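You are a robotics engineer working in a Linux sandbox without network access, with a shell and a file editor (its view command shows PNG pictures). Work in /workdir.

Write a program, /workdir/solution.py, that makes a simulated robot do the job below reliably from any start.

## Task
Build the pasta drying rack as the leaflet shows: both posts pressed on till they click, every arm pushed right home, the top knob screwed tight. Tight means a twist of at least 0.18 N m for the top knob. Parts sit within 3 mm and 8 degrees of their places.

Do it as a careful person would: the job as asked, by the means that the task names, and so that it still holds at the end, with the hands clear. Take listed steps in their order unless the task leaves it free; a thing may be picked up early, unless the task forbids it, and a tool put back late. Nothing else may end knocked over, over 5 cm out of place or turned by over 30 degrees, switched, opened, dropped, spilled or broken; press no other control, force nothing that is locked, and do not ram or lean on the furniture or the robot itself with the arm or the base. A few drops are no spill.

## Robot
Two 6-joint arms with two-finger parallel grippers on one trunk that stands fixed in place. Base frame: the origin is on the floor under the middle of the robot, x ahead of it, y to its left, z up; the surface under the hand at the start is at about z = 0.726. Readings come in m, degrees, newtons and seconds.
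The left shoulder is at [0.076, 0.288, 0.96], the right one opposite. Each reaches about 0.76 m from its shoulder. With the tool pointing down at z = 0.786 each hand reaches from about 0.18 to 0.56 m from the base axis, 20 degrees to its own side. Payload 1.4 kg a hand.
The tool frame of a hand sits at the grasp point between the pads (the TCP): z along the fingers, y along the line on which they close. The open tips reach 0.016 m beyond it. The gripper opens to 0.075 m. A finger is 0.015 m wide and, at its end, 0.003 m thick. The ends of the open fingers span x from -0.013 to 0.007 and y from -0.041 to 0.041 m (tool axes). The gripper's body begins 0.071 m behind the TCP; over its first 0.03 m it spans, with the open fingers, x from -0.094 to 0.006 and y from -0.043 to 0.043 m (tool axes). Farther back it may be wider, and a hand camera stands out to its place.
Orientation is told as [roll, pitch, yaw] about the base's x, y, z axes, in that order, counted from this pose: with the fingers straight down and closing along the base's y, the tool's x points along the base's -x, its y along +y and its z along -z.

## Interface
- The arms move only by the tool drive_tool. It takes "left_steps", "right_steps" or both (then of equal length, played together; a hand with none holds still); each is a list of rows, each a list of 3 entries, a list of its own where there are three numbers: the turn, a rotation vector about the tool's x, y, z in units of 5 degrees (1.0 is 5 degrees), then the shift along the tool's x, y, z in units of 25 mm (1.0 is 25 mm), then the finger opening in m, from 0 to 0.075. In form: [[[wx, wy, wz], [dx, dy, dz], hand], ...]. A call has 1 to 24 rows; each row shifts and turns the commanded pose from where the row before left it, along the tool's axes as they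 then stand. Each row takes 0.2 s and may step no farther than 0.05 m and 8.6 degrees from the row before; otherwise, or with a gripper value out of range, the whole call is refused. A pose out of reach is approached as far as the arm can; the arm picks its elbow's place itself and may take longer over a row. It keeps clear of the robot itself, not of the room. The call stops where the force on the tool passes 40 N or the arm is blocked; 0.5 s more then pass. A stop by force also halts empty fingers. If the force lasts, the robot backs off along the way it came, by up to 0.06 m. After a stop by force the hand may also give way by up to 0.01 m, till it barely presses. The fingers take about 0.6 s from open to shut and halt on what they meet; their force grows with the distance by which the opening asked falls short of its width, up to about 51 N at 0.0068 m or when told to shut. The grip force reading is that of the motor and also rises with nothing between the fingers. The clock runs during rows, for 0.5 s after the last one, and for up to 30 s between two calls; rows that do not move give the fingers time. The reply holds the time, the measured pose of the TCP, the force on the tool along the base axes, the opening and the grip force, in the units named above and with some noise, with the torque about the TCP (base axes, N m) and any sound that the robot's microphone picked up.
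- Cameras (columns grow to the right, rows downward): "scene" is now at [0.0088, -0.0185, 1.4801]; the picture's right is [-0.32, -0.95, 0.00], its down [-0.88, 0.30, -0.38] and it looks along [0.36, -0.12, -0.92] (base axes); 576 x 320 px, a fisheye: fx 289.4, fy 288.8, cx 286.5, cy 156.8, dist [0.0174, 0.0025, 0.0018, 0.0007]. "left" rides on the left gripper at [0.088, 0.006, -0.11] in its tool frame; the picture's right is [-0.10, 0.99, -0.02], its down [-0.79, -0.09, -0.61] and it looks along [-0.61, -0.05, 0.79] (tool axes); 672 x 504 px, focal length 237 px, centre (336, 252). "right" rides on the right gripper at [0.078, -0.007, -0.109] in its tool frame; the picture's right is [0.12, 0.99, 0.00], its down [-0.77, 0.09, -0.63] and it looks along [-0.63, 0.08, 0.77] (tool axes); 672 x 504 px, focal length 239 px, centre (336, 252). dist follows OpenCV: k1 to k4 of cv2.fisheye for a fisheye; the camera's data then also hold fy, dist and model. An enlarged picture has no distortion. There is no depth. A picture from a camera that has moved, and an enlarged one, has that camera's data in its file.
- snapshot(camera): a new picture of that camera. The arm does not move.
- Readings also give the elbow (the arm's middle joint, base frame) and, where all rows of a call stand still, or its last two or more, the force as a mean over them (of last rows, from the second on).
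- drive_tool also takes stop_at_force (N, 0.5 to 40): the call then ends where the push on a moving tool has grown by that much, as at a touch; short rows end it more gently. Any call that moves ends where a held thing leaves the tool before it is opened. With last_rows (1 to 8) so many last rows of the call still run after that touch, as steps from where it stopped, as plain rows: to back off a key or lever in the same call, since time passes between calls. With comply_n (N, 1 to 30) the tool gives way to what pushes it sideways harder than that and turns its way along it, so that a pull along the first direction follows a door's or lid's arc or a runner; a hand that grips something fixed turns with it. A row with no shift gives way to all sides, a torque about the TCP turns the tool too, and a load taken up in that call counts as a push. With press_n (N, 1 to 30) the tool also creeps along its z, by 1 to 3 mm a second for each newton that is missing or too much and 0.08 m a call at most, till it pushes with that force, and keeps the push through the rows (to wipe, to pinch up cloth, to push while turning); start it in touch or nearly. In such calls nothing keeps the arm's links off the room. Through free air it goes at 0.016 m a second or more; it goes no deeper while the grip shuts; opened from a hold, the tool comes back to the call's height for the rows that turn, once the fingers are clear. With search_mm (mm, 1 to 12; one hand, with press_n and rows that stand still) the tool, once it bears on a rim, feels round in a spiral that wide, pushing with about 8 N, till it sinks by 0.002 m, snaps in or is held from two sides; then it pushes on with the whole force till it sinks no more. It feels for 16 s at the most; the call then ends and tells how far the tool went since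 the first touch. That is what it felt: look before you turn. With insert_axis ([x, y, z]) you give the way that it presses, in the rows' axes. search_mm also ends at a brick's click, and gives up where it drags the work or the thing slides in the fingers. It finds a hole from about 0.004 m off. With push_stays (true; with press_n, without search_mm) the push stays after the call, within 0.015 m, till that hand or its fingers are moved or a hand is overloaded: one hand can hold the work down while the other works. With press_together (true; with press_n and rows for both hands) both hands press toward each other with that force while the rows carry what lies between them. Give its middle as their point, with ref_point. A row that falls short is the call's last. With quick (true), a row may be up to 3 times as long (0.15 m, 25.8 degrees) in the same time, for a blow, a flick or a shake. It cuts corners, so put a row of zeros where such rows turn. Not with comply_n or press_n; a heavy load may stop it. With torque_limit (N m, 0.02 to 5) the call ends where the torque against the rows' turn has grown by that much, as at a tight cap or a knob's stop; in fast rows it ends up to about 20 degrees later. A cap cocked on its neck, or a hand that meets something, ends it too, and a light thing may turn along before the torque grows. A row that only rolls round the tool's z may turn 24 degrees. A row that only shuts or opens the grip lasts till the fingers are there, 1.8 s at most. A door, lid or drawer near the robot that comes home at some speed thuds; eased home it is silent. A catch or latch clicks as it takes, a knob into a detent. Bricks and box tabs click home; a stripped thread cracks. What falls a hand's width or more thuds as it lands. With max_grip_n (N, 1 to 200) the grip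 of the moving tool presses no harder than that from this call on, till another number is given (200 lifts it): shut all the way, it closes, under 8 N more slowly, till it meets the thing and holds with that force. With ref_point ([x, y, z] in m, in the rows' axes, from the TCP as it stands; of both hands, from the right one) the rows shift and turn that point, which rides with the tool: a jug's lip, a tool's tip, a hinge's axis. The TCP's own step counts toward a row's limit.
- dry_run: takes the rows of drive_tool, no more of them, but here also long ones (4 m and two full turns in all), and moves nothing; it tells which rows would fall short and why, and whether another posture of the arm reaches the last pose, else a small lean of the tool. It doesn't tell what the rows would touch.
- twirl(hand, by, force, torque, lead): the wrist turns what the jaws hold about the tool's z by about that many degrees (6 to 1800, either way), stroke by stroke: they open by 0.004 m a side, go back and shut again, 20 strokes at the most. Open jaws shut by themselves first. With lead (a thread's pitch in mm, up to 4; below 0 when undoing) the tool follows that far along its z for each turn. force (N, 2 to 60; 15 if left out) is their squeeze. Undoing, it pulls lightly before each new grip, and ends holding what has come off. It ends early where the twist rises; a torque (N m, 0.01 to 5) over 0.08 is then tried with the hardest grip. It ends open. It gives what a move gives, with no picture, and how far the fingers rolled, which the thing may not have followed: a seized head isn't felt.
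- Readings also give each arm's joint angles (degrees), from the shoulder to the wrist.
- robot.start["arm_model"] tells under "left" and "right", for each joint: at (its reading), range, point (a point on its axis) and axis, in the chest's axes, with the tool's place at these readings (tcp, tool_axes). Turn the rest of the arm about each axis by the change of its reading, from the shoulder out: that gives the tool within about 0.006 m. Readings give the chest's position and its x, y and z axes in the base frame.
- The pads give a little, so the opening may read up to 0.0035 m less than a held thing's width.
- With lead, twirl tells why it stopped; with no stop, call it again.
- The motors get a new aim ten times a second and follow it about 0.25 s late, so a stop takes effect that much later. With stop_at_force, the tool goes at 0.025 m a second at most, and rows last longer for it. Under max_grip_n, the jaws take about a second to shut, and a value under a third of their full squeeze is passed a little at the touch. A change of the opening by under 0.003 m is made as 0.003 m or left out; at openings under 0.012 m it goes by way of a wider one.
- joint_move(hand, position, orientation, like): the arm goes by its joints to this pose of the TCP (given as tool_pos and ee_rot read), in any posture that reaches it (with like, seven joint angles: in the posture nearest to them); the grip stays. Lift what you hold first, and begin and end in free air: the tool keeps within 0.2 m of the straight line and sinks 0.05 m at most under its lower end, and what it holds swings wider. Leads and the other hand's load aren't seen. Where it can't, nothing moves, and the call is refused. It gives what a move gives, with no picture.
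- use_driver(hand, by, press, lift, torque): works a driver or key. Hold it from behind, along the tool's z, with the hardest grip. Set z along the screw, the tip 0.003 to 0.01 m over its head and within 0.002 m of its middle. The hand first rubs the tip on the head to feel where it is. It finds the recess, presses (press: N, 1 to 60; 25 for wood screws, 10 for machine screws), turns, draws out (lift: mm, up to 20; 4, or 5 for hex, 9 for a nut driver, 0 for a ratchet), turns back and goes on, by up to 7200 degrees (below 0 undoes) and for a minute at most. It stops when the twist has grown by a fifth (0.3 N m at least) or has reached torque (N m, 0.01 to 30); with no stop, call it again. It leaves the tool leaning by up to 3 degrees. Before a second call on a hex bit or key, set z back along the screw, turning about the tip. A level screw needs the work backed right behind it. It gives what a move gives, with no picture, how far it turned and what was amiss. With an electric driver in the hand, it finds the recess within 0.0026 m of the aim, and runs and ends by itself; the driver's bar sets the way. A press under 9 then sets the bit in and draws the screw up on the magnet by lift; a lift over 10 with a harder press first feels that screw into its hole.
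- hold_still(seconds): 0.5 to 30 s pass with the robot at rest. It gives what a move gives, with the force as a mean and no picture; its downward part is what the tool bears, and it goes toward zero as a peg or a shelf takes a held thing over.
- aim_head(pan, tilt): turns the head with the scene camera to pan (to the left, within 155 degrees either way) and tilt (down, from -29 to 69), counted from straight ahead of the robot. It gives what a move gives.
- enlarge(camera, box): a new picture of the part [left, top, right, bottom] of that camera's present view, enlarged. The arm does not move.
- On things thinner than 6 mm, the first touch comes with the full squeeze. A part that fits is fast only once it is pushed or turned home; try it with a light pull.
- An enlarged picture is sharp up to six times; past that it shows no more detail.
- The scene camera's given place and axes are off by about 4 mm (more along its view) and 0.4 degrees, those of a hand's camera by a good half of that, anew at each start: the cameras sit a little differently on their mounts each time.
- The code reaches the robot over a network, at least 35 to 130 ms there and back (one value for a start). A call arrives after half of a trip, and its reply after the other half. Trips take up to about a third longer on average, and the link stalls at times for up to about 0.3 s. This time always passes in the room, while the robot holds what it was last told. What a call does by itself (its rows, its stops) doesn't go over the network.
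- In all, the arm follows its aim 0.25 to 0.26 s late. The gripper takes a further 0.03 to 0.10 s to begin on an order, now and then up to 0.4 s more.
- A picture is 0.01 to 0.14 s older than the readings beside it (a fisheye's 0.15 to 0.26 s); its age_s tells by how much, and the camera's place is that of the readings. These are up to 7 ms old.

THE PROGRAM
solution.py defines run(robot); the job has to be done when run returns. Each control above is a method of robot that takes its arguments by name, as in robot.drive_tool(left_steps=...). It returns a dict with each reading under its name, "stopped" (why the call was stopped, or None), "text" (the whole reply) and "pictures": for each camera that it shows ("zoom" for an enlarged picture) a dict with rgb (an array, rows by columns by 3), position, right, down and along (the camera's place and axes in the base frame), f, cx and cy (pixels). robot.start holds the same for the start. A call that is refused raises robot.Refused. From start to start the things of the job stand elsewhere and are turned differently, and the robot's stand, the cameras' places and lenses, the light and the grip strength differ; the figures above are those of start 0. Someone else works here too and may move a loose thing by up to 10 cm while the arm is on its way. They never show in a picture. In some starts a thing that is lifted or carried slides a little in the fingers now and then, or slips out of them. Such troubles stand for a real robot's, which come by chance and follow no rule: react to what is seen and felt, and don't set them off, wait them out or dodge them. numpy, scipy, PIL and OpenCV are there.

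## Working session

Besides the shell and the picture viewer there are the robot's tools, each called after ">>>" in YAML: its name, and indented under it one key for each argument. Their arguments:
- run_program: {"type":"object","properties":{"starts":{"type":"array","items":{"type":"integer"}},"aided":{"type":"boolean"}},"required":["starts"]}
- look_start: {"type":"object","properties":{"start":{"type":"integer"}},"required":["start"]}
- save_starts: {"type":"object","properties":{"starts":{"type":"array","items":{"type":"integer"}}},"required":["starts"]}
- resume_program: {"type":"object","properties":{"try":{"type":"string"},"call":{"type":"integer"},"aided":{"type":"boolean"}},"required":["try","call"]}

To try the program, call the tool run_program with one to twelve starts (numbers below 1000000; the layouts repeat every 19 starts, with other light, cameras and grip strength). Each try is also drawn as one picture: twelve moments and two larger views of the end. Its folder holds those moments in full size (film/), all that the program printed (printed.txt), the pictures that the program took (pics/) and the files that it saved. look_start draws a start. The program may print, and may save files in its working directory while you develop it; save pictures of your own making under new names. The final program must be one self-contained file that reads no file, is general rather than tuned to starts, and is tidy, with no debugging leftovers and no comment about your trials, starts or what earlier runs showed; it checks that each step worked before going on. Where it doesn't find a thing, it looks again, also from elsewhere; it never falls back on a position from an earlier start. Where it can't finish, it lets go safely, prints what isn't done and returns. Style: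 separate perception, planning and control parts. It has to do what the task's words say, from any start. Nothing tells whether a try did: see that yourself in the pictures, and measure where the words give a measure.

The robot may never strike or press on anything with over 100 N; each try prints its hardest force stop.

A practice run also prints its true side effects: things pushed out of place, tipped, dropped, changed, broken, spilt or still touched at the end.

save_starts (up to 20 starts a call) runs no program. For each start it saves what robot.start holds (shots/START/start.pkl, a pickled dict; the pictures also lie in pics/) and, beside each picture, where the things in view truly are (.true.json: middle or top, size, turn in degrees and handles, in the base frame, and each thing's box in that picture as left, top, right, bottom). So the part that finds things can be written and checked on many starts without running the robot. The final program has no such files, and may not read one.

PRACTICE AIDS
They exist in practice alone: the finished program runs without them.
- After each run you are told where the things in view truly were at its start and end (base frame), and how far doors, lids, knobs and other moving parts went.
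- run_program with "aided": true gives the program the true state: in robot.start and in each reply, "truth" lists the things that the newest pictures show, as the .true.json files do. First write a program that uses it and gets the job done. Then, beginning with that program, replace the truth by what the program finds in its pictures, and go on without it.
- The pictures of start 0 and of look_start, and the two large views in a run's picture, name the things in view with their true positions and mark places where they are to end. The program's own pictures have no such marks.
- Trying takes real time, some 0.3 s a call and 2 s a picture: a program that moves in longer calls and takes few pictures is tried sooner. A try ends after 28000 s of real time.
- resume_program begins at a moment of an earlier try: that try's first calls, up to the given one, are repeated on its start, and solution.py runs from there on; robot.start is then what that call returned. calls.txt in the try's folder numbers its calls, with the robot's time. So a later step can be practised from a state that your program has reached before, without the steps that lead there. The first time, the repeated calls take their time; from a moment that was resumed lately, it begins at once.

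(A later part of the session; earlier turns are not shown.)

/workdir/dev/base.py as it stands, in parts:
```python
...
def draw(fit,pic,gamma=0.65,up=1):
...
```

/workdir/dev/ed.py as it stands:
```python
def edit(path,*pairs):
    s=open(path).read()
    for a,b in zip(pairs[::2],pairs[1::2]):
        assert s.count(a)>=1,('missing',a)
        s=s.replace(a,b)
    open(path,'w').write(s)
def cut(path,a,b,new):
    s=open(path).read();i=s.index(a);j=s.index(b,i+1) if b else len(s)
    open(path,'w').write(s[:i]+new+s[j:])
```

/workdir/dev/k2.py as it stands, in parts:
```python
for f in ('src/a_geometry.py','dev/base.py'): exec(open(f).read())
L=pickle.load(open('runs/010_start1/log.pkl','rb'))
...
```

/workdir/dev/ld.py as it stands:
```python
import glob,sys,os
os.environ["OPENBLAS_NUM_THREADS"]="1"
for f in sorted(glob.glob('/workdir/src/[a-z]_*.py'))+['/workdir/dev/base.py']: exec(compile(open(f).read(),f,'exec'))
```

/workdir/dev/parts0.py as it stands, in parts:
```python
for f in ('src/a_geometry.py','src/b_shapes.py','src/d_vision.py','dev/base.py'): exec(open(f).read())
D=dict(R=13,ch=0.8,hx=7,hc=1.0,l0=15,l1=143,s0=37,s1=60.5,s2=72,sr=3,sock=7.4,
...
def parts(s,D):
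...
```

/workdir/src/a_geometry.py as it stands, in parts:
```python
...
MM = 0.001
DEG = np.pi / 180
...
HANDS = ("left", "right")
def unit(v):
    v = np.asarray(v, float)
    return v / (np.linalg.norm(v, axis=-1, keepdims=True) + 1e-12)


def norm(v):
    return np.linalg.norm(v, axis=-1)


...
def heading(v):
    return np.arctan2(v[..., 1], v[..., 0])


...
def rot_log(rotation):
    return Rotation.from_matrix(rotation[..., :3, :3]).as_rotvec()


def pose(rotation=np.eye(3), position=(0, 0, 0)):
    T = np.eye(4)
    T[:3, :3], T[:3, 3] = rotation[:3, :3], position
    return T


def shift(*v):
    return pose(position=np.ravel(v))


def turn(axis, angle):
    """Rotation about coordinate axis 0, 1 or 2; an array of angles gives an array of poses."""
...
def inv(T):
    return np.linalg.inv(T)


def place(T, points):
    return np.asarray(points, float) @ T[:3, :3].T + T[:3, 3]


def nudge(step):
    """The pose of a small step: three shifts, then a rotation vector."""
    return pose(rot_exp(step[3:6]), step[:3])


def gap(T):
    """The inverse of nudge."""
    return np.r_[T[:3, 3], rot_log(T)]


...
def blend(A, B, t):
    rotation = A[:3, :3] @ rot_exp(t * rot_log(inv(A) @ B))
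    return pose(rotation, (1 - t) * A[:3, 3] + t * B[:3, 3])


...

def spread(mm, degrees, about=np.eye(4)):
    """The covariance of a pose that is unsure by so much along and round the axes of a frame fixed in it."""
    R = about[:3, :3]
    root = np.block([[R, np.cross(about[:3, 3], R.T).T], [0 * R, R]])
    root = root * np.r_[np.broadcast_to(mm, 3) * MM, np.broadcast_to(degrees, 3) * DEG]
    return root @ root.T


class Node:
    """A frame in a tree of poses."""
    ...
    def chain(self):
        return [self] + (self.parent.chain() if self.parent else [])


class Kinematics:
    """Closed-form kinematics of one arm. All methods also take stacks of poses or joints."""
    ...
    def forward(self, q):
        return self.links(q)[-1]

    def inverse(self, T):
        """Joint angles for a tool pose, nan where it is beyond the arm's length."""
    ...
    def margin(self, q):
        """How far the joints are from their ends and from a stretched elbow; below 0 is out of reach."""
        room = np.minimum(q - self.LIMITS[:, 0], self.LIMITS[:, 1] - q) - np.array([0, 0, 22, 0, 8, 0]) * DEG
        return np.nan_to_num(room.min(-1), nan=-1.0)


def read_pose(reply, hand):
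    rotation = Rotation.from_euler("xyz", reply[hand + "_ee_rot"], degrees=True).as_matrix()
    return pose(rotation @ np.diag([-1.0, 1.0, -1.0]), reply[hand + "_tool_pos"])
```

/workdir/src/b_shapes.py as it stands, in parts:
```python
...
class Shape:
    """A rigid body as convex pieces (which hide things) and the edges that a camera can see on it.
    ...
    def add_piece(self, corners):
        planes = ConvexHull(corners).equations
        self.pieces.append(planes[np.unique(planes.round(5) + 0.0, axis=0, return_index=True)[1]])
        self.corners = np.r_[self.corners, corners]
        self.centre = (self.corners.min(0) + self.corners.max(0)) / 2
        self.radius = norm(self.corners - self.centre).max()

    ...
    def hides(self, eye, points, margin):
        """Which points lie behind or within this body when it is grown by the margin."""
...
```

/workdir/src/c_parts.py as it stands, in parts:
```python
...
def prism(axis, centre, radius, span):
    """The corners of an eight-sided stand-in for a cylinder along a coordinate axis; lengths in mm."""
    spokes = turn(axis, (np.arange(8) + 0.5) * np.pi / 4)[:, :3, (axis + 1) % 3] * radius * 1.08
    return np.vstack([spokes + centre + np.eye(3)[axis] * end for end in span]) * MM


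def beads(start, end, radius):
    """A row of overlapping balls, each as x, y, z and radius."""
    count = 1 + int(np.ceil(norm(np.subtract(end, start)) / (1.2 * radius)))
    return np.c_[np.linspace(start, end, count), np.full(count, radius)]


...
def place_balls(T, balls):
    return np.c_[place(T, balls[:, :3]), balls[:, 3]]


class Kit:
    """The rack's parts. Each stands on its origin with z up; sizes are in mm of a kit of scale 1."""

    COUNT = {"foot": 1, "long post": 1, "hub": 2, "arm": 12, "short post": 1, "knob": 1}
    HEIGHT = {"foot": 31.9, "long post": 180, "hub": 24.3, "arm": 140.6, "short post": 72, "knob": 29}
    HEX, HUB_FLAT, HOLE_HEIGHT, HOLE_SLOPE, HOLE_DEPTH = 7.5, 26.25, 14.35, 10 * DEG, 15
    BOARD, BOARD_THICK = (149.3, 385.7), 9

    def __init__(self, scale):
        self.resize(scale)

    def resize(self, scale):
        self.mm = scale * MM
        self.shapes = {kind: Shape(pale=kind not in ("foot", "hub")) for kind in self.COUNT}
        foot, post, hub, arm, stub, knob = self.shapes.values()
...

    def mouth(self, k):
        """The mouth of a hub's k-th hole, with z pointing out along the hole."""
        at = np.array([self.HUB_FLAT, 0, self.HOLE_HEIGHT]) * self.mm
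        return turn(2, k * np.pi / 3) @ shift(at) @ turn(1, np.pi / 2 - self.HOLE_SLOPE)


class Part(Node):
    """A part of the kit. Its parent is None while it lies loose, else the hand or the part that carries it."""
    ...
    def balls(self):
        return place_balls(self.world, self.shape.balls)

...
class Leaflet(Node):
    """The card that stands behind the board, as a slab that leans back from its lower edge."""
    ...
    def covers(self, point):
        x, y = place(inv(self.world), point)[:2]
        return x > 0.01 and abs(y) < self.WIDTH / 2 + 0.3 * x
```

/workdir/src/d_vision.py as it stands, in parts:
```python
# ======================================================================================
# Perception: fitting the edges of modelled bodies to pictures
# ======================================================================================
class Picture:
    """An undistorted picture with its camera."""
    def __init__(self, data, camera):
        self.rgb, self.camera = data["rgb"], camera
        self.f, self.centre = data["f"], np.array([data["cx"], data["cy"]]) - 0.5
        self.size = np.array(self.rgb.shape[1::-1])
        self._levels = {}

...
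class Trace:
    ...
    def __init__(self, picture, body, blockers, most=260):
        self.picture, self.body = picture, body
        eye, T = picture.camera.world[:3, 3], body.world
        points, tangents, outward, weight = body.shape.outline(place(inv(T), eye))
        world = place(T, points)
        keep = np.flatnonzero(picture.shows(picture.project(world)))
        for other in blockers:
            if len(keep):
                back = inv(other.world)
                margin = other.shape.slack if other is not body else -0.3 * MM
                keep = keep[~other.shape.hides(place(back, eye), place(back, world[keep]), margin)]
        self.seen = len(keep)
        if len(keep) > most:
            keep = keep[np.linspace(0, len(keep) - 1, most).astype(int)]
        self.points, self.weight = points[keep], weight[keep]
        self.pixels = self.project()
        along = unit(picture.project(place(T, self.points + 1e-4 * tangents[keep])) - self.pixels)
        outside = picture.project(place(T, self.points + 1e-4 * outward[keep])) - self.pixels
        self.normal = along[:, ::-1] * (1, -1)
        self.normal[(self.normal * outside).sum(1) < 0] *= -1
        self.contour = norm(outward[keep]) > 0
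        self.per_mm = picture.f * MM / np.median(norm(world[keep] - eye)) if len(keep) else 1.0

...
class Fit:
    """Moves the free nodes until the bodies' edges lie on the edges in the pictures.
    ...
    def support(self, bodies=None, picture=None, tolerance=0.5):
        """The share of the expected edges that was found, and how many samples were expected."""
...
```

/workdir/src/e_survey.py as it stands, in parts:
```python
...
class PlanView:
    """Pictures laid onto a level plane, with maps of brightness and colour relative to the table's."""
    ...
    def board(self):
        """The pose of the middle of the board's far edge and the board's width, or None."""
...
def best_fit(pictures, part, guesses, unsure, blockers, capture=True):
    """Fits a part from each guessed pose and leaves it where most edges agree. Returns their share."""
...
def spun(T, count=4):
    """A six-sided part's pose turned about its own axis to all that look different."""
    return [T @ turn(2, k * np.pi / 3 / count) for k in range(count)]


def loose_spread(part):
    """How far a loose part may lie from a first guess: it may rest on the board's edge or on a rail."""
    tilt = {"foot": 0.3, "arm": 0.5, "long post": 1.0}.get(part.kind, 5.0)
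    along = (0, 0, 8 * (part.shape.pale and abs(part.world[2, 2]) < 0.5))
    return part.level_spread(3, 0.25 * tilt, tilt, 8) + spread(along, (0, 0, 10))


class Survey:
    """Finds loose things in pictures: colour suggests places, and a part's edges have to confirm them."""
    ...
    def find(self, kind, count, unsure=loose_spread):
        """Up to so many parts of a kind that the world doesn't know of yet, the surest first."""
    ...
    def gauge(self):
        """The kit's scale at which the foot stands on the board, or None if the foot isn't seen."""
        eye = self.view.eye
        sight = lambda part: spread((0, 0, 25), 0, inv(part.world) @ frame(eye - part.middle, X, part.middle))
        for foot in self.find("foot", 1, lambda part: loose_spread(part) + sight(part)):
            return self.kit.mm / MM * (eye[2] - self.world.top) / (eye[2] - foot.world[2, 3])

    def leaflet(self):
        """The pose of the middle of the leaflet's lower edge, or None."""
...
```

View /workdir/view/a.png

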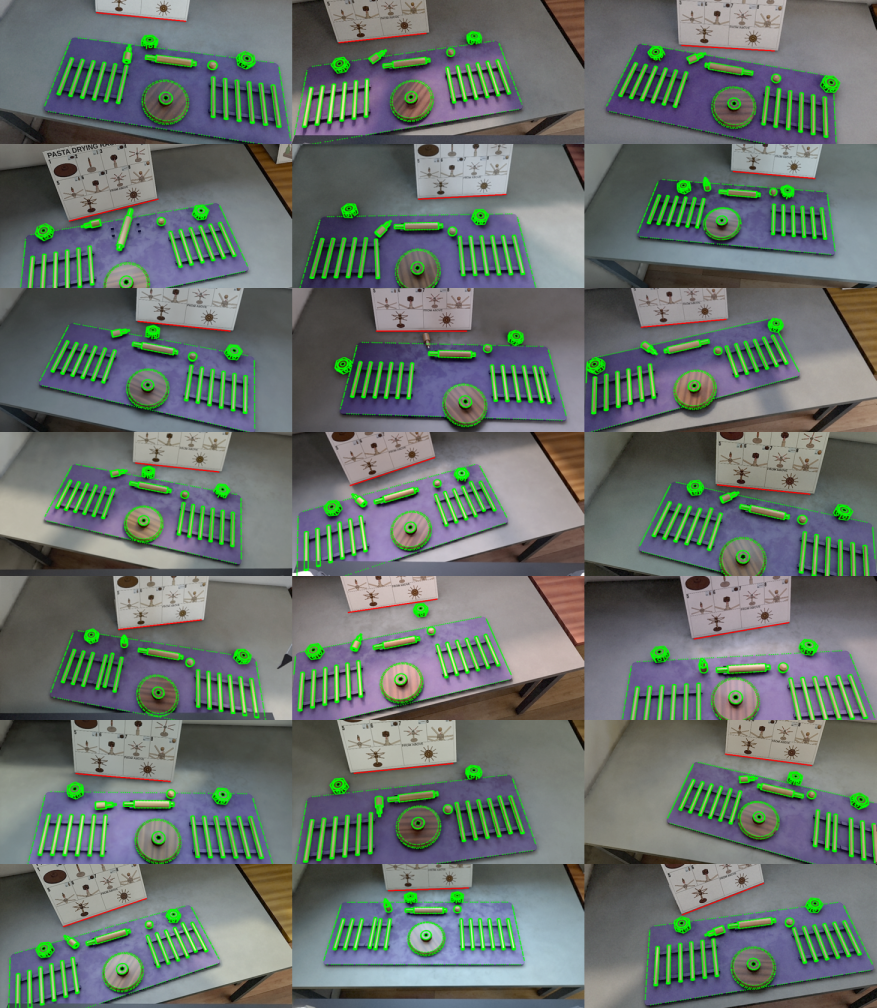

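```bash
cd /workdir && cat > src/c_world.py <<'EOF'
def camera_pose(data):
    rotation = Rotation.from_matrix(np.c_[data["right"], data["down"], data["along"]])
    return pose(rotation.as_matrix(), data["position"])


def solid(pieces, rods, slack):
    """A piece of the robot: convex pieces, and rods (two ends and a radius, in mm) that stand in for them."""
    shape = Shape(slack=slack * MM)
    for corners in pieces:
        shape.add_piece(corners)
    shape.balls = np.vstack([beads(*rod) for rod in rods]) * MM
    return shape


def finger_shape(side):
    sections = [box(x, (0, side * thick), [z]) for z, x, thick in
                ((16, (-6, 7), 3), (-15, (-28, 9), 8), (-38, (-45, 10), 17), (-71, (-94, 13), 28))]
    sections[-1] = np.r_[sections[-1], box((-93, 12), (0, side * 28), [-57])]
    rods = [((0, side * 3, 10), (3, side * 6, -20), 6), ((-10, side * 3, 0), (-30, side * 5, -30), 6),
            ((0, side * 10, -35), (-35, side * 10, -45), 11), ((0, side * 14, -62), (-80, side * 14, -64), 14)]
    return solid([np.r_[a, b] for a, b in zip(sections, sections[1:])], rods, 1.5)


class Hand:
    """What is known of one arm: its joints and their errors, its camera, its shape and what it holds."""

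    OPEN = 0.075

    def __init__(self, name, start):
        self.name, self.side = name, 1 if name == "left" else -1
        self.kinematics = Kinematics(name, start["chest position"])
        self.zero = np.zeros(6)
        self.held, self.opening, self.aim = None, self.OPEN, None
        palm = solid([box((-94, 13), (-45, 45), (-92, -60)), box((-90, -60), (-20, 20), (-115, -90)),
                      prism(2, (-44, 0, 0), 30, (-200, -90)), box((-20, 80), (-6, 6), (-133, -121))],
                     [((-5, y, -78), (-76, y, -78), 19) for y in (-27, 0, 27)] + [((-44, 0, -100), (-44, 0, -170), 34)], 4)
        self.wrist = Node(np.eye(4))
        self.tool = Node(np.eye(4), self.wrist, palm)
        self.mount = inv(read_pose(start, name)) @ camera_pose(start["pictures"][name])
        housing = solid([box((-15, 15), (-15, 15), (-36, -2))], [((0, 0, -18), (0, 0, -18), 22)], 1)
        self.camera = Node(self.mount, self.tool, housing)
        self.fingers = [Node(np.eye(4), self.tool, finger_shape(side)) for side in (1, -1)]
        self.limbs = [Node(np.eye(4), None, shape) for shape in (
            solid([prism(2, (0, 0, 0), 45, (0, 305))], [((0, 0, 40), (0, 0, 264), 48)], 8),
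            solid([box((-40, 275), (-38, 38), (25, 92))], [((0, 0, 40), (245, 0, 60), 42)], 8),
            solid([prism(2, (74, 0, 0), 33, (-45, 80)), box((0, 74), (-38, 38), (-30, 60))], [((74, 0, -15), (74, 0, 50), 36)], 8))]
        self.update(start)

    def update(self, reply):
        self.reading = read_pose(reply, self.name)
        self.joints = self.kinematics.inverse(self.reading)
        if np.isnan(self.joints).any():
            self.joints = np.delete(reply[self.name + "_joint angles"], 2) * DEG
        self.width = reply[self.name + "_width"]
        self.force = np.array(reply.get(self.name + "_mean force", reply[self.name + "_force"]))
        frames = self.links(self.joints)
        self.wrist.local = frames[-1]
        for limb, T in zip(self.limbs, frames[1:]):
            limb.local = T
        for finger, side in zip(self.fingers, (1, -1)):
            finger.local = shift(side * self.width / 2 * Y)

    def links(self, joints):
        return self.kinematics.links(joints + self.zero)

    def pose_at(self, joints):
        """Where the tool truly is at these joint readings."""
        return self.links(joints)[-1] @ self.tool.local

    def solve(self, T):
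        """The joint readings at which the tool truly has this pose."""
        return self.kinematics.inverse(T @ inv(self.tool.local)) - self.zero

    def ease(self, T):
        return self.kinematics.margin(self.solve(T))

    @property
    def bodies(self):
        return [self.tool, self.camera, *self.fingers, *self.limbs]


class World:
    """Everything that is known about the robot and the work."""

    def __init__(self, start):
        self.hands = [Hand(name, start) for name in HANDS]
        self.head = Node(camera_pose(start["pictures"]["scene"]))
        self.scene = Node(np.eye(4), self.head)
        self.plate = Node(shift(start["chest position"]), None, solid(
            [box((-100, 157), (-410, 410), (-90, -70))], [((145, -400, -80), (145, 400, -80), 14)], 6))
        self.kit = Kit(1.0)
        self.board = Part("board", self.kit, shift(0.73 * Z))
        self.leaflet = None
        self.parts = []

    @property
    def top(self):
        return self.board.local[2, 3]

    @property
    def table(self):
        return self.top - Kit.BOARD_THICK * self.kit.mm

    def ground(self, points):
        """The height of the board or of the table under these points."""
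        inside = np.abs(place(inv(self.board.world), points)[..., :2]) < np.array(Kit.BOARD) * self.kit.mm
        return self.table + (self.top - self.table) * inside.all(-1)

    def arm_height(self, point):
        """How high the axis of a drying arm lies here, on the rails or beside them."""
        x, y = place(inv(self.board.world), point)[:2] / self.kit.mm
        return 14 if 137 < abs(y) < 357 and abs(x + 24) < 47 else 5.5

    def plausible(self, point):
        """Whether a loose part may be seen at this point of the table."""
        near = np.abs(place(inv(self.board.world), point)[:2]) < np.array(Kit.BOARD) * self.kit.mm + 0.25
        back = inv(self.plate.world)
        hidden = self.plate.shape.hides(place(back, self.scene.world[:3, 3]), place(back, [point]), 0)[0]
        return near.all() and not hidden and not (self.leaflet and self.leaflet.covers(point))

    def bodies(self):
        return self.parts + [self.plate] + [body for hand in self.hands for body in hand.bodies]

    def loose(self, kind):
        return [part for part in self.parts if part.kind == kind and part.parent is None]

    def carried(self, node):
        """The parts that move with this node."""
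        return [part for part in self.parts if node in part.chain()]

    def other(self, hand):
        return self.hands[hand is self.hands[0]]


EOF
cat > src/f_eyes.py <<'EOF'
# ======================================================================================
# Perception: taking pictures and keeping the world up to date
# ======================================================================================


class Eyes:
    """Takes pictures and corrects the world's poses by them."""

    PLAY = spread(1.8, 0.5) + spread(0, (0.4, 0.4, 0.6), shift(-0.044, 0, -0.17))

    def __init__(self, link, world):
        self.link, self.world = link, world
        self.lenses = {name: (data["f"], np.array([data["cx"], data["cy"]]), np.array(data["rgb"].shape[1::-1]))
                       for name, data in link.start["pictures"].items()}

    def _enlarge(self, name, camera, middle, size):
        whole = self.lenses[name][2]
        size = np.minimum(size, whole)
        corner = np.clip(middle - size / 2, 0, whole - size)
        reply = self.link.call("enlarge", camera=name, box=[int(v) for v in (*corner, *(corner + size))])
        data = reply["pictures"]["zoom"]
        if name == "scene":
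            self.world.head.local = camera_pose(data)
        return Picture(data, camera)

    def shoot(self, hand, points, border=10 * MM):
        """A picture of these points from a hand's camera, or from the head if hand is None."""
        name, camera = (hand.name, hand.camera) if hand else ("scene", self.world.scene)
        f, centre, whole = self.lenses[name]
        local = place(inv(camera.world), points)
        plane = local[:, :2] / np.maximum(local[:, 2:], 0.01)
        pixels = np.clip(centre + f * (plane if hand else unit(plane) * np.arctan(norm(plane))[:, None]), 0, whole)
        aspect = np.array([1, 0.75 if hand else 1])
        wide = ((np.ptp(pixels, axis=0) + 2 * border * f / np.median(norm(local))) / aspect).max()
        return self._enlarge(name, camera, (pixels.min(0) + pixels.max(0)) / 2, max(wide, whole[0] / 6) * aspect)

    def tiles(self):
        """Six enlarged pictures from the head that cover the table in front of the robot."""
        f, centre, _ = self.lenses["scene"]
        return [self._enlarge("scene", self.world.scene, centre + f * np.array([u, v]), np.full(2, 0.47 * f))
                for u in (-0.43, 0, 0.43) for v in (-0.12, 0.19)]

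    def first_survey(self):
        """Finds the board, the leaflet and the parts. Returns the pictures, or None if the work isn't seen."""
        world, pictures = self.world, self.tiles()
        world.parts = []
        seen = PlanView(pictures, world.top).board()
        if seen is None:
            return None
        world.kit.resize(seen[1] / (2 * Kit.BOARD[1] * MM))
        world.board.local = seen[0] @ shift(-Kit.BOARD[0] * world.kit.mm * X)
        survey = Survey(world, pictures)
        edge = survey.leaflet()
        world.leaflet = None if edge is None else Leaflet(edge)
        scale = survey.gauge()
        if scale is None:
            return None
        world.kit.resize(scale)
        Fit(pictures, [world.board], {world.board: spread((6, 6, 0), (0, 0, 1))}, world.bodies()).run()
        self.complete(survey)
        return pictures

    def missing(self):
        counts = {kind: count - sum(p.kind == kind for p in self.world.parts) for kind, count in Kit.COUNT.items()}
        return {kind: count for kind, count in counts.items() if count}

    def complete(self, survey):
        for kind in ("foot", "long post", "arm", "hub", "knob", "short post"):
            if kind in self.missing():
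                self.world.parts += survey.find(kind, self.missing()[kind])

    def sight(self, hand, first):
        """Finds where a hand's camera is from the parts that it sees. Returns the picture and the joints."""
        world = self.world
        whole = self.lenses[hand.name][2]
        picture = self._enlarge(hand.name, hand.camera, whole * (0.5, 0.42), whole * 0.55)
        bodies, start, axis, results = world.parts + [world.board], hand.tool.local, shift(-0.044 * X), []
        for roll in (0, 2.5, -2.5, 5, -5, 7.5, -7.5)[:7 if first else 3]:
            hand.tool.local = start @ axis @ turn(2, roll * DEG) @ inv(axis)
            Fit([picture], bodies, {hand.tool: spread(5, 2.5 if first else 1.2)}, world.bodies()).run(tolerances=(3,))
            fit = Fit([picture], bodies, {hand.tool: spread(4, 1)}, world.bodies()).run()
            results.append((fit.support()[0], hand.tool.local))
            if results[-1][0] > 0.8:
                break
        share, best = max(results, key=lambda result: result[0])
        hand.tool.local = best if share > 0.6 else start
        picture.camera = Node(hand.camera.world)
        picture.blockers = [Node(body.world, None, body.shape) for body in hand.bodies]
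        return (picture, hand.joints) if share > 0.6 else None

    def calibrate(self, tiles, sights):
        """Finds the errors of the joints and the cameras, and the true size and place of the work.

        First all pictures are brought to agree with each other, then with the joints' readings.
        """
        world = self.world
        things = world.parts + [world.board]
        views = [(hand, *view) for hand in sights for view in sights[hand]]
        free = {part: loose_spread(part) / 4 for part in world.parts}
        free.update({picture.camera: spread(4, 1) for _, picture, _ in views})
        free.update({world.scene: spread(6, 0.5), world.board: spread((2, 2, 0.2), (0.02, 0.02, 0.3))})
        Fit(tiles + [view[1] for view in views], things, free, [world.plate]).run(False, (1.0, 0.5, 0.3))

        def moved(T, x):
            lever = T[:3, 3] - centre
            return shift(centre + x[:3]) @ turn(2, x[3]) @ pose(T, lever * (1 + x[4]))

        def misfit(x):
            errors = dict(zip(world.hands, x[5:].reshape(2, 2, 6)))
            rows = [gap(inv(world.head.world) @ moved(world.scene.world, x)) / units(4.5, 0.4)]
            for hand, picture, joints in views:
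                camera = hand.kinematics.forward(joints + errors[hand][0]) @ hand.camera.local @ nudge(errors[hand][1])
                rows.append(gap(inv(camera) @ moved(picture.camera.world, x)) / units(1.2, 0.3))
            for zero, mount in errors.values():
                rows += [zero / DEG / (0.7, 0.7, 0.7, 1.5, 1.5, 4), mount / units(2, 0.25)]
            return np.concatenate(rows)

        centre = world.board.middle
        result = least_squares(misfit, np.zeros(29), x_scale=0.01, loss="soft_l1", f_scale=2)
        x = result.x
        world.kit.resize(world.kit.mm / MM * (1 + x[4]))
        for node in things + [world.scene] + [world.leaflet] * (world.leaflet is not None):
            node.world = moved(node.world, x)
        for hand, (zero, mount) in zip(world.hands, x[5:].reshape(2, 2, 6)):
            hand.zero, hand.camera.local, hand.tool.local = zero, hand.camera.local @ nudge(mount), np.eye(4)
            hand.update(self.link.reply)
        return result


EOF
cat > src/g_planning.py <<'EOF'
# ======================================================================================
# Planning: clearances, routes and grasps
# ======================================================================================


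class Trouble(Exception):
    """A step that didn't work."""


class Clearance:
    """Tells how far one arm, with what it carries, stays from everything else."""

    def __init__(self, world, hand, opening=None, ignore=(), load=None):
        self.world, self.hand = world, hand
        carried = world.carried(hand.tool)
        things = [p for p in world.parts if p not in carried] + [world.board, world.plate] + world.other(hand).bodies
        things = [t for t in things + [world.leaflet] if t is not None and t not in ignore]
        berth = lambda thing: 0 if isinstance(thing, Part) else 4 * MM if thing is world.leaflet else 12 * MM
        self.balls = np.vstack([place_balls(t.world, t.shape.balls) + (0, 0, 0, berth(t)) for t in things])
        half = (hand.width if opening is None else opening) / 2
        on_tool = [(np.eye(4), hand.tool), (hand.camera.local, hand.camera), *zip((shift(half * Y), shift(-half * Y)), hand.fingers)]
        self.members = [(-1, hand.tool.local @ T, node.shape) for T, node in on_tool]
        self.members += [(i, np.eye(4), hand.limbs[i - 1].shape) for i in (2, 3)]
        if load is None:
            load = np.vstack([np.zeros((0, 4))] + [place_balls(inv(hand.tool.world), p.balls) for p in carried])
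        self.load = place_balls(hand.tool.local, load)

    @staticmethod
    def _placed(frames, points):
        return points @ frames[:, :3, :3].transpose(0, 2, 1) + frames[:, None, :3, 3]

    def _near(self, centres, reach):
        return self.balls[(norm(self.balls[:, :3] - centres) - self.balls[:, 3]).min(0) < reach]

    def __call__(self, joints, enough=0.03):
        """The clearance at each row of joints, up to enough; it is negative also where the row is out of reach."""
        joints = np.nan_to_num(np.atleast_2d(joints), nan=9.0)
        links = self.hand.links(joints)
        room = np.where(self.hand.kinematics.margin(joints) > 0, enough, -1.0)
        for index, offset, shape in self.members:
            frames, spare = links[index] @ offset, max(shape.slack - 1.5 * MM, 0)
            corners = self._placed(frames, shape.corners)
            room = np.minimum(room, (corners[..., 2] - self.world.ground(corners)).min(1) - spare)
            near = self._near(self._placed(frames, shape.centre[None]), shape.radius + enough)
            local = self._placed(inv(frames), near[:, :3])
            for planes in shape.pieces if len(near) else ():
                room = np.minimum(room, ((local @ planes[:, :3].T + planes[:, 3]).max(2) - near[:, 3]).min(1) - spare)
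        for ball, centres in zip(self.load, self._placed(links[-1], self.load[:, :3]).transpose(1, 0, 2)):
            room = np.minimum(room, centres[:, 2] - self.world.ground(centres) - ball[3])
            room = np.minimum(room, (norm(self.balls[:, :3] - centres[:, None]) - self.balls[:, 3]).min(1) - ball[3])
        return room


def leg(start, goal, step=2.5 * DEG):
    return np.linspace(start, goal, 2 + int(norm(np.nan_to_num(goal - start) * (1, 1, 1, 0.6, 0.5, 0.4)) / step))


class Planner:
    """Chooses routes and grasps. It moves nothing."""

    def __init__(self, world):
        self.world = world
        self.random = np.random.default_rng(0)

    def rest_pose(self, hand):
        """Beside the shoulder, out of the head's view of the work."""
        return shift(0.23, 0.46 * hand.side, 0.98) @ turn(2, 40 * DEG * hand.side) @ turn(1, 170 * DEG)

    def route(self, hand, goal, berth=0.025):
        """Joint waypoints from where the arm is to the goal's joints."""
        clearance, start = Clearance(self.world, hand), hand.joints
        ends = np.array([start, goal])
        tight = clearance(ends)
        if tight[1] < -2 * MM:
            raise Trouble(f"the {hand.name} hand can't get there")

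        def clear(a, b):
            rows = leg(a, b)
            away = norm((rows[:, None] - ends) * (1, 1, 1, 0.6, 0.5, 0.4))
            return (clearance(rows) >= np.minimum(berth, (tight - 1.5 * MM + 0.06 * away).min(1))).all()

        def exits(joints):
            T = hand.pose_at(joints)
            ways = [0.06 * Z, 0.13 * Z, -0.08 * T[:3, 2], 0.08 * hand.side * Y, 0.08 * Z - 0.08 * T[:3, 2], -0.08 * X]
            return [joints] + [q for q in hand.solve(np.array([shift(way) @ T for way in ways])) if clear(joints, q)]

        if clear(start, goal):
            return [start, goal]
        pairs = sorted(itertools.product(exits(start), exits(goal)), key=lambda p: norm(np.diff([start, *p, goal], axis=0)).sum())
        for a, b in pairs:
            if clear(a, b):
                return [start, a, b, goal]
        for attempt in range(400):
            a, b = pairs[self.random.integers(len(pairs))]
            via = a + self.random.uniform(0, 1, 6) * (b - a) + self.random.normal(0, (12 + attempt / 12) * DEG, 6)
            if clearance(via)[0] >= berth and abs(hand.pose_at(via)[1, 3]) < 0.55 and clear(a, via) and clear(via, b):
                return [start, a, via, b, goal]
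        raise Trouble(f"no free route for the {hand.name} hand")

    def lookouts(self, hand, count):
        """Joints, as different as can be, from which the hand's camera overlooks its half of the board."""
        world, chosen, poses = self.world, [], []
        for _ in range(1500):
            target = place(world.board.world, (self.random.uniform(-0.03, 0.05), hand.side * self.random.uniform(0, 0.2), 0))
            slant, way, roll = self.random.uniform((125, -180, -180), (175, 180, 180)) * DEG
            camera = shift(target) @ turn(2, way) @ turn(1, slant) @ turn(2, roll) @ shift(0, 0.04, -self.random.uniform(0.26, 0.36))
            poses.append(camera @ inv(hand.mount))
        joints = hand.solve(np.array(poses))
        joints = joints[(hand.kinematics.margin(joints) > 15 * DEG) & (np.abs(joints[:, 4] - np.pi / 2) < 50 * DEG)]
        joints = joints[Clearance(world, hand)(joints, 0.06) >= 0.06]
        chosen = [joints.mean(0)]
        for _ in range(count):
            chosen.append(joints[norm((joints[:, None] - chosen) / joints.std(0)).min(1).argmax()])
        return sorted(chosen[1:], key=lambda q: q[5])

    def grasps(self, part, heights, tilts, depths):
        """Tool poses in the part's frame, with the height, tilt and depth that each was made from."""
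        if part.kind == "hub":
            ways = np.arange(6) * np.pi / 3
        else:
            ways = heading(part.world[2, :3]) + np.arange(24) * np.pi / 12
        table = np.array(list(itertools.product(heights, tilts, depths, ways)), float)
        poses = turn(2, table[:, 3]) @ turn(1, table[:, 1] * DEG)
        poses[:, :3, 3] = np.outer(table[:, 0] * self.world.kit.mm, Z) - poses[:, :3, 2] * (16 - table[:, 2:3]) * MM
        return poses, table[:, :3]


EOF
cat > src/h_control.py <<'EOF'
# ======================================================================================
# Control: driving the soft arms
# ======================================================================================


class Link:
    """Passes calls to the robot, and each reply's readings on to the world."""

    def __init__(self, robot, world):
        self.robot, self.world = robot, world
        self.start = self.reply = robot.start

    def call(self, name, **arguments):
        try:
            reply = getattr(self.robot, name)(**arguments)
        except self.robot.Refused as refusal:
            raise Trouble(f"the robot refused {name}: {refusal}") from None
        if "left_tool_pos" in reply:
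            self.reply = reply
            for hand in self.world.hands:
                hand.update(reply)
        return reply


class Controller:
    """Moves the arms. It keeps track of each commanded pose, from which the rows of a call go on."""

    FRICTION = np.array([[0.3, 1.25, 1.0, 0.65, 0.7, 0.6], [0.3, 0.9, 0.8, 0.6, 0.75, 0.55]]) * DEG
    STIFFNESS = np.array([80.0, 80.0, 80.0, 10.0, 10.0, 10.0])

    def __init__(self, link, world, planner):
        self.link, self.world, self.planner = link, world, planner

    def play(self, paths, **options):
        """Commands each hand through its rows of joints, all together. Returns why it stopped, or None."""
        for first in range(0, max(map(len, paths.values())), 24):
            count = min(24, max(map(len, paths.values())) - first)
            steps = {}
            for hand, path in paths.items():
                rows = steps[hand.name + "_steps"] = []
                for T in hand.kinematics.forward([path[min(first + i, len(path) - 1)] for i in range(count)]):
                    step, hand.aim = gap(inv(hand.aim) @ T).round(9), T
                    rows.append([(step[3:] / (5 * DEG)).tolist(), (step[:3] / 0.025).tolist(), float(hand.opening)])
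            reply = self.link.call("drive_tool", **steps, **options)
            short = [hand for hand in paths if any(key.startswith(hand.name + " hand out of reach") for key in reply)]
            if reply["stopped"] or short:
                for hand in paths if reply["stopped"] else short:
                    hand.aim = hand.reading
                return reply["stopped"] or "out of reach"
        return None

    def jump(self, hand, T):
        """Lets the robot find its own way to a pose, which sets the commanded pose anew."""
        angles = Rotation.from_matrix(T[:3, :3] @ np.diag([-1.0, 1.0, -1.0])).as_euler("xyz", degrees=True)
        self.link.call("joint_move", hand=hand.name, position=T[:3, 3].tolist(), orientation=angles.tolist())
        hand.aim = T

    def lead(self, motion, dead=0.05 * DEG):
        """How far the command has to run ahead of joints that move this way, to make up for friction."""
        return np.where(motion > 0, self.FRICTION[1], self.FRICTION[0]) * np.clip(motion / dead, -1, 1)

    def rows(self, hand, waypoints, pace):
        """Rows along joint waypoints that start and end gently; pace 1 is the longest step allowed."""
        dense = np.vstack([leg(a, b, 0.5 * DEG) for a, b in zip(waypoints, waypoints[1:])])
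        poses = hand.kinematics.forward(dense)
        steps = inv(poses[:-1]) @ poses[1:]
        way = np.r_[0, np.cumsum(np.maximum(norm(steps[:, :3, 3]) / 0.045, norm(rot_log(steps)) / (7.5 * DEG)) + 1e-9)]
        speed = [1.0]
        while sum(speed) * pace < way[-1]:
            count = len(speed) + 1
            speed = [min(1.0, (i + 1) / 3, (count - i) / 3) for i in range(count)]
        marks = np.cumsum(speed) / sum(speed) * way[-1]
        return np.array([np.interp(marks, way, column) for column in dense.T]).T

    def commanded(self, hand):
        return hand.kinematics.inverse(hand.aim)

    def travel(self, hand, goal):
        """Takes an arm to these joints by a free route."""
        route = self.planner.route(hand, goal)
        rows = self.rows(hand, [self.commanded(hand)] + route[1:], 0.7 if hand.held else 1.0)
        stop = self.play({hand: [*rows, goal + 0.7 * self.lead(goal - route[-2], DEG), goal, goal]})
        if stop:
            raise Trouble(f"the {hand.name} hand was stopped on its way: {stop}")

    def glide(self, goals, pace=0.25):
        """Moves each hand's tool in a straight line to its goal."""
        paths = {}
        for hand, T in goals.items():
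            line = hand.solve(np.array([blend(hand.tool.world, T, t) for t in np.linspace(0, 1, 8)]))
            if (hand.kinematics.margin(line) < -1.5 * DEG).any():
                raise Trouble(f"the {hand.name} hand can't reach along its line")
            rows = self.rows(hand, line, pace)
            led = rows + self.lead(np.diff(np.r_[line[:1], rows], axis=0), 0.1 * DEG)
            paths[hand] = [*self.rows(hand, [self.commanded(hand), led[0]], 1.0), *led[1:], led[-1], rows[-1]]
        stop = self.play(paths)
        if stop:
            raise Trouble(f"a hand was stopped on its line: {stop}")

    def settle(self, goals, near=1.0 * MM, tries=4, point=(0, 0, 0)):
        """Nudges the joints against their friction until this point of each tool is near its goal."""
        boost = {hand: np.ones(6) for hand in goals}
        for _ in range(tries):
            aims = {hand: hand.solve(T) for hand, T in goals.items()
                    if norm(place(T, point) - place(hand.tool.world, point)) > near}
            if not aims:
                break
            before = {hand: hand.joints for hand in aims}
            pushed = {hand: aim + boost[hand] * self.lead(aim - hand.joints, 0.1 * DEG) for hand, aim in aims.items()}
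            self.play({hand: [*self.rows(hand, [self.commanded(hand), q], 1.0), q, q, aims[hand]] for hand, q in pushed.items()})
            for hand in aims:
                boost[hand] = np.where(np.abs(hand.joints - before[hand]) < 0.08 * DEG, boost[hand] + 0.15, 1.0)

    def grip(self, openings, **options):
        for hand, opening in openings.items():
            hand.opening = opening
        self.play({hand: [self.commanded(hand)] * 3 for hand in openings}, **options)


EOF
python - <<'EOF'
exec(open('dev/ed.py').read())
edit('src/a_geometry.py','def spread(','''def units(mm, degrees):
    return np.r_[np.broadcast_to(mm, 3) * MM, np.broadcast_to(degrees, 3) * DEG]


def spread(''','''[0 * R, R]])
    root = root * np.r_[np.broadcast_to(mm, 3) * MM, np.broadcast_to(degrees, 3) * DEG]''','[0 * R, R]]) * units(mm, degrees)')
edit('src/d_vision.py','        self._levels = {}','        self.blockers, self._levels = [], {}','for other in blockers:','for other in [*blockers, *picture.blockers]:')
EOF
cat > dev/harness.py <<'EOF'

class _P(pickle.Pickler):
    def persistent_id(s,o):
        if isinstance(o,Proxy): return 'robot'
        if isinstance(o,type) and globals().get(o.__name__) is o: return o.__name__
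class _U(pickle.Unpickler):
    def persistent_load(s,p): return DEV.get('robot') if p=='robot' else globals()[p]
DEV={'n':0,'img':0}
STD=('tool_pos','ee_rot','force','ft_torque','width','joint angles','elbow','chest','head pan','time_s','text','pictures','joints allow','truth')
def log(*a):
    with open('dev.txt','a') as f: print('#%d'%DEV['n'],*a,file=f)
def say(*a): print('#%d'%DEV['n'],*a);log(*a)
class Proxy:
    def __init__(s,r): s._r=r;s.start=r.start;s.Refused=r.Refused;DEV['robot']=s
    def __getattr__(s,name):
        def f(**k):
            DEV['n']+=1;r=getattr(s._r,name)(**k)
            x={a:b for a,b in r.items() if b is not None and not any(t in a for t in STD)}
            if x: (say if DEV.get('loud') else log)(name,str(x)[:500])
            return r
        return f
def save(job,tag):
    with open(f'ck_{tag}.pkl','wb') as f: _P(f).dump((DEV['n'],job))
    log('checkpoint',tag)
def load(path):
    import glob
    with open(glob.glob('/workdir/runs/'+path.replace('/','*/ck_')+'.pkl')[0],'rb') as f: DEV['n'],job=_U(f).load()
    return job
def show(fit,tag=''):
    for i,p in enumerate(fit.pictures): cv2.imwrite('f%04d_%03d_%s%d.jpg'%(DEV['n'],DEV['img'],tag,i),draw(fit,p),[1,92])
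    DEV['img']+=1
def mm(T): return (gap(T)/units(1,1)).round(1)
EOF
cat > dev/mk <<'EOF'
#!/bin/sh
cd /workdir; cat src/[a-z]_*.py dev/base.py dev/harness.py ${1:-dev/t.py} > solution.py; python -m py_compile solution.py
EOF
chmod +x dev/mk; sed -i "s#\['/workdir/dev/base.py'\]#['/workdir/dev/base.py','/workdir/dev/harness.py']#" dev/ld.py
cat > src/i_job.py <<'EOF'
# ======================================================================================
# The job
# ======================================================================================


class Job:
    def __init__(self, robot):
        self.world = World(robot.start)
        self.link = Link(robot, self.world)
        self.planner = Planner(self.world)
        self.eyes = Eyes(self.link, self.world)
        self.control = Controller(self.link, self.world, self.planner)

    def rest(self, hand):
        hand.tool.local = np.eye(4)
        self.control.travel(hand, hand.solve(self.planner.rest_pose(hand)))

    def prepare(self):
        world = self.world
        for hand in world.hands:
            self.control.jump(hand, self.planner.rest_pose(hand))
        self.link.call("aim_head", pan=0, tilt=58)
        self.link.call("hold_still", seconds=0.5)
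        tiles = self.eyes.first_survey()
        sights = {hand: [] for hand in world.hands}
        for hand in world.hands:
            for joints in self.planner.lookouts(hand, 6):
                self.control.travel(hand, joints)
                view = self.eyes.sight(hand, not sights[hand])
                sights[hand] += [view] * (view is not None)
            self.rest(hand)
        return self.eyes.calibrate(tiles, sights)


EOF
cat > dev/t.py <<'EOF'
def run(robot):
    job=Job(Proxy(robot));w=job.world;t=time.process_time();DEV['loud']=1
    r=job.prepare();save(job,'cal')
    say('cpu %.0f'%(time.process_time()-t),'miss',job.eyes.missing(),'s %.4f top %.4f'%(w.kit.mm/MM,w.top),'foot',w.parts[0].middle,'scene',mm(w.scene.local))
    for h in w.hands: say((h.zero/DEG).round(1),mm(inv(h.mount)@h.camera.local))
    e=r.fun[6:-24].reshape(-1,6);say(len(e),(e.std(0)*[1.2,1.2,1.2,.3,.3,.3]).round(2))
EOF
dev/mk
```

```text
(no output)
```

>>> run_program:
  starts: [0]

```text
start 0: the program ran to its end; ended at 78 s after 40 calls; force stops 0; side effects: none; picture: runs/011_start0/film.png
truly, at the start (base frame, m): rack foot middle [0.36, -0.001, 0.751], turned -114.0 degrees; six-sided hub middle [0.606, -0.023, 0.743], turned -156.0 degrees; drying arm middle [0.446, 0.141, 0.749], turned 167.0 degrees; drying arm middle [0.455, 0.178, 0.749], turned 167.0 degrees; drying arm middle [0.464, 0.216, 0.749], turned 167.0 degrees; drying arm middle [0.473, 0.254, 0.749], turned 167.0 degrees; drying arm middle [0.482, 0.292, 0.749], turned 167.0 degrees; drying arm middle [0.491, 0.329, 0.749], turned 167.0 degrees; six-sided hub middle [0.503, -0.329, 0.747], turned -67.0 degrees; drying arm middle [0.377, -0.147, 0.749], turned 167.0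 degrees; drying arm middle [0.368, -0.185, 0.749], turned 167.0 degrees; drying arm middle [0.359, -0.222, 0.749], turned 167.0 degrees; drying arm middle [0.35, -0.26, 0.749], turned 167.0 degrees; drying arm middle [0.341, -0.298, 0.749], turned 167.0 degrees; drying arm middle [0.332, -0.336, 0.749], turned 167.0 degrees; long post middle [0.524, -0.03, 0.748], turned 167.0 degrees
truly, at the end (base frame, m): rack foot middle [0.36, -0.001, 0.751], turned -114.0 degrees; six-sided hub middle [0.606, -0.023, 0.743], turned -156.0 degrees; drying arm middle [0.446, 0.141, 0.749], turned 167.0 degrees; drying arm middle [0.455, 0.178, 0.749], turned 167.0 degrees; drying arm middle [0.464, 0.216, 0.749], turned 167.0 degrees; drying arm middle [0.473, 0.254, 0.749], turned 167.0 degrees; drying arm middle [0.482, 0.292, 0.749], turned 167.0 degrees; drying arm middle [0.491, 0.329, 0.749], turned 167.0 degrees; six-sided hub middle [0.503, -0.329, 0.747], turned -67.0 degrees; drying arm middle [0.377, -0.147, 0.749], turned 167.0 degrees; drying arm middle [0.368, -0.185, 0.749], turned 167.0 degrees; drying arm middle [0.359, -0.222, 0.749], turned 167.0 degrees; drying arm middle [0.35, -0.26, 0.749], turned 167.0 degrees; drying arm middle [0.341, -0.298, 0.749], turned 167.0 degrees; drying arm middle [0.332, -0.336, 0.749], turned 167.0 degrees; long post middle [0.524, -0.03, 0.748], turned 167.0 degrees
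#5 enlarge {'3.23 times; it has an f, cx and cy of its own': ''}
#6 enlarge {'3.14 times; it has an f, cx and cy of its own': ''}
#7 enlarge {'3.99 times; it has an f, cx and cy of its own': ''}
#8 enlarge {'3.92 times; it has an f, cx and cy of its own': ''}
#9 enlarge {'3.24 times; it has an f, cx and cy of its own': ''}
#10 enlarge {'3.15 times; it has an f, cx and cy of its own': ''}
#13 enlarge {'1.82 times; it has an f, cx and cy of its own': ''}
#15 enlarge {'1.82 times; it has an f, cx and cy of its own': ''}
#17 enlarge {'1.82 times; it has an f, cx and cy of its own': ''}
#20 enlarge {'1.82 times; it has an f, cx and cy of its own': ''}
#22 enlarge {'1.82 times; it has an f, cx and cy of its own': ''}
#24 enlarge {'1.82 times; it has an f, cx and cy of its own': ''}
#28 enlarge {'1.82 times; it has an f, cx and cy of its own': ''}
#30 enlarge {'1.82 times; it has an f, cx and cy of its own': ''}
#32 enlarge {'1.82 times; it has an f, cx and cy of its own': ''}
#35 enlarge {'1.82 times; it has an f, cx and cy of its own': ''}
#37 enlarge {'1.82 times; it has an f, cx and cy of its own': ''}
#39 enlarge {'1.82 times; it has an f, cx and cy of its own': ''}
#40 cpu 16 miss {} s 0.9826 top 0.7345 foot [0.356 0.    0.75 ] scene [-0.6  3.4  1.1 -0.6  0.1  0.1]
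#40 [ 0.2  0.1  0.8 -0.2  1.1  0.6] [ 0.4  3.8  0.6 -0.2  0.1  0. ]
#40 [-0.7 -0.6  0.7  0.6 -1.6  1.1] [-1.4  0.4 -1.5 -0.4  0.1  0.1]
#40 12 [1.01 5.65 1.26 1.06 0.27 0.24]
```

```bash
cd /workdir && python - <<'EOF'
exec(open('dev/ed.py').read())
edit('dev/harness.py',"'truth')","'truth','times; it has')")
edit('src/f_eyes.py','loss="soft_l1", f_scale=2','loss="cauchy", f_scale=3')
open('src/f_eyes.py','w').write(open('src/f_eyes.py').read()) if 0 else None
s=open('src/f_eyes.py').read().rstrip()+'''

    def watch(self, cameras, points, bodies, free, border=10 * MM):
        """Looks at these points with some cameras (a hand, or None for the head) and fits the bodies."""
        pictures = [self.shoot(camera, points, border) for camera in cameras]
        free = {**{hand.tool: self.PLAY for hand in self.world.hands}, **free}
        return Fit(pictures, bodies, free, self.world.bodies()).run()

    def phase(self, fit, part):
        """Finds how a part with six-sided ends is turned about its own axis."""
        unsure = lambda _: spread(0.4, (0.2, 0.2, 6))
        return best_fit(fit.pictures, part, spun(part.world @ turn(2, -np.pi / 6), 6), unsure, self.world.bodies(), False)


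'''
open('src/f_eyes.py','w').write(s)
s=open('src/g_planning.py').read().rstrip()+'''

    def choose(self, part, goals, style, hands, way_out=Z):
        """The best hand, grasp and goal with which a part can be picked up and brought to one of its goals."""
        world = self.world
        grasps, table = self.grasps(part, style.heights, style.tilts, style.depths)
        picks, options = part.world @ grasps, []
        base = style.cost(*table.T) + np.square(picks[:, 2, 1] / 0.25)
        usable = np.flatnonzero((picks[:, 2, 2] < -0.1) & (np.abs(picks[:, 2, 1]) < 0.55))
        for hand in hands:
            first = np.minimum(hand.ease(picks[usable]), hand.ease(shift(HOVER * Z) @ picks[usable]))
            for goal in goals:
                second = np.minimum(hand.ease(goal @ grasps[usable]), hand.ease(shift(HOVER * way_out) @ goal @ grasps[usable]))
                cost = base[usable] + 2 * np.exp(-first / (8 * DEG)) + 4 * np.exp(-second / (12 * DEG))
                options += [(cost[k], hand, usable[k], goal) for k in np.flatnonzero((first > 2 * DEG) & (second > 4 * DEG))]
        opening = style.opening(world.kit)
        room = {hand: Clearance(world, hand, opening, load=np.zeros((0, 4))) for hand in hands}
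        best, at_pick = (np.inf, None), {}
        for cost, hand, k, goal in sorted(options, key=lambda option: option[0]):
            if cost >= best[0]:
                break
            if (hand, k) not in at_pick:
                at_pick[hand, k] = room[hand](hand.solve(np.array([shift(t * HOVER * Z) @ picks[k] for t in (0, 0.3, 1)]))).min()
            if at_pick[hand, k] > 0.5 * MM and room[hand](hand.solve(goal @ grasps[k]))[0] > 2 * MM:
                cost += 3 * np.exp(-at_pick[hand, k] / (1.5 * MM))
                best = min(best, (cost, (hand, grasps[k], goal, table[k])), key=lambda option: option[0])
        return best


HOVER = 0.05


class Style:
    """How a kind of part is best held. Heights run along its axis; a tilt of 180 degrees is straight from
    above, and less than that puts the hand's camera lower; depths tell how far the finger tips pass its axis."""

    def __init__(self, width, heights, tilts, best_tilt, depths):
        self.width, self.heights, self.tilts, self.best_tilt, self.depths = width, heights, tilts, best_tilt, depths

    def cost(self, height, tilt, depth):
        return np.abs(height - self.heights[0]) / 30 + np.square((tilt - self.best_tilt) / 30) + np.abs(depth - self.depths[0]) / 8

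    def opening(self, kit):
        return min(Hand.OPEN, self.width * kit.mm + 18 * MM)


STYLES = {"long post": Style(26, (75, 55, 95, 120), range(100, 261, 10), 120, (12, 8, 6)),
          "hub": Style(52.5, (14,), range(100, 231, 10), 140, (12, 8, 5)),
          "short post": Style(26, (22,), range(100, 261, 10), 130, (12, 8, 6)),
          "knob": Style(30, (16,), range(140, 221, 10), 180, (10, 6)),
          "arm": Style(11, (88, 78, 70), range(210, 271, 10), 240, (8, 6)),
          "foot": Style(42, (25,), range(150, 211, 10), 180, (6, 4))}


'''
open('src/g_planning.py','w').write(s)
edit('src/c_parts.py','''    def mouth(self, k):''','''    def seats(self, kind, under):
        """The poses that a part may have when it is home on the part under it."""
        if kind == "arm":
            return [self.mouth(k) @ shift(-self.HOLE_DEPTH * self.mm * Z) for k in range(6)]
        height, phase = self.SEATS[kind, under]
        return [shift(height * self.mm * Z) @ turn(2, (phase + 60 * k) * DEG) for k in range(6)]

    def mouth(self, k):''','''    BOARD, BOARD_THICK''','''    SEATS = {("long post", "foot"): (17.2, 0), ("hub", "long post"): (142.3, 0), ("short post", "long post"): (166.6, 0),
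             ("hub", "short post"): (37, 30), ("knob", "short post"): (61.3, 0)}
    BOARD, BOARD_THICK''')
EOF
cat > dev/p1.py <<'EOF'
exec(open('dev/ld.py').read())
job=load('011/cal');w=job.world;foot=w.loose('foot')[0];post=w.loose('long post')[0];t=time.time()
c,(h,G,goal,tb)=job.planner.choose(post,[foot.world@s for s in w.kit.seats('long post','foot')],STYLES['long post'],w.hands)
print(time.time()-t,c,h.name,tb,h.solve(post.world@G)/DEG,h.solve(goal@G)/DEG)
EOF
python dev/p1.py
```

```text
0.033429622650146484 1.8254479240624044 left [ 75. 120.   6.] [ 24.084  79.439  36.244  57.329  59.751 102.136] [ 61.547  26.511 122.561  -3.184 141.75   50.014]
```

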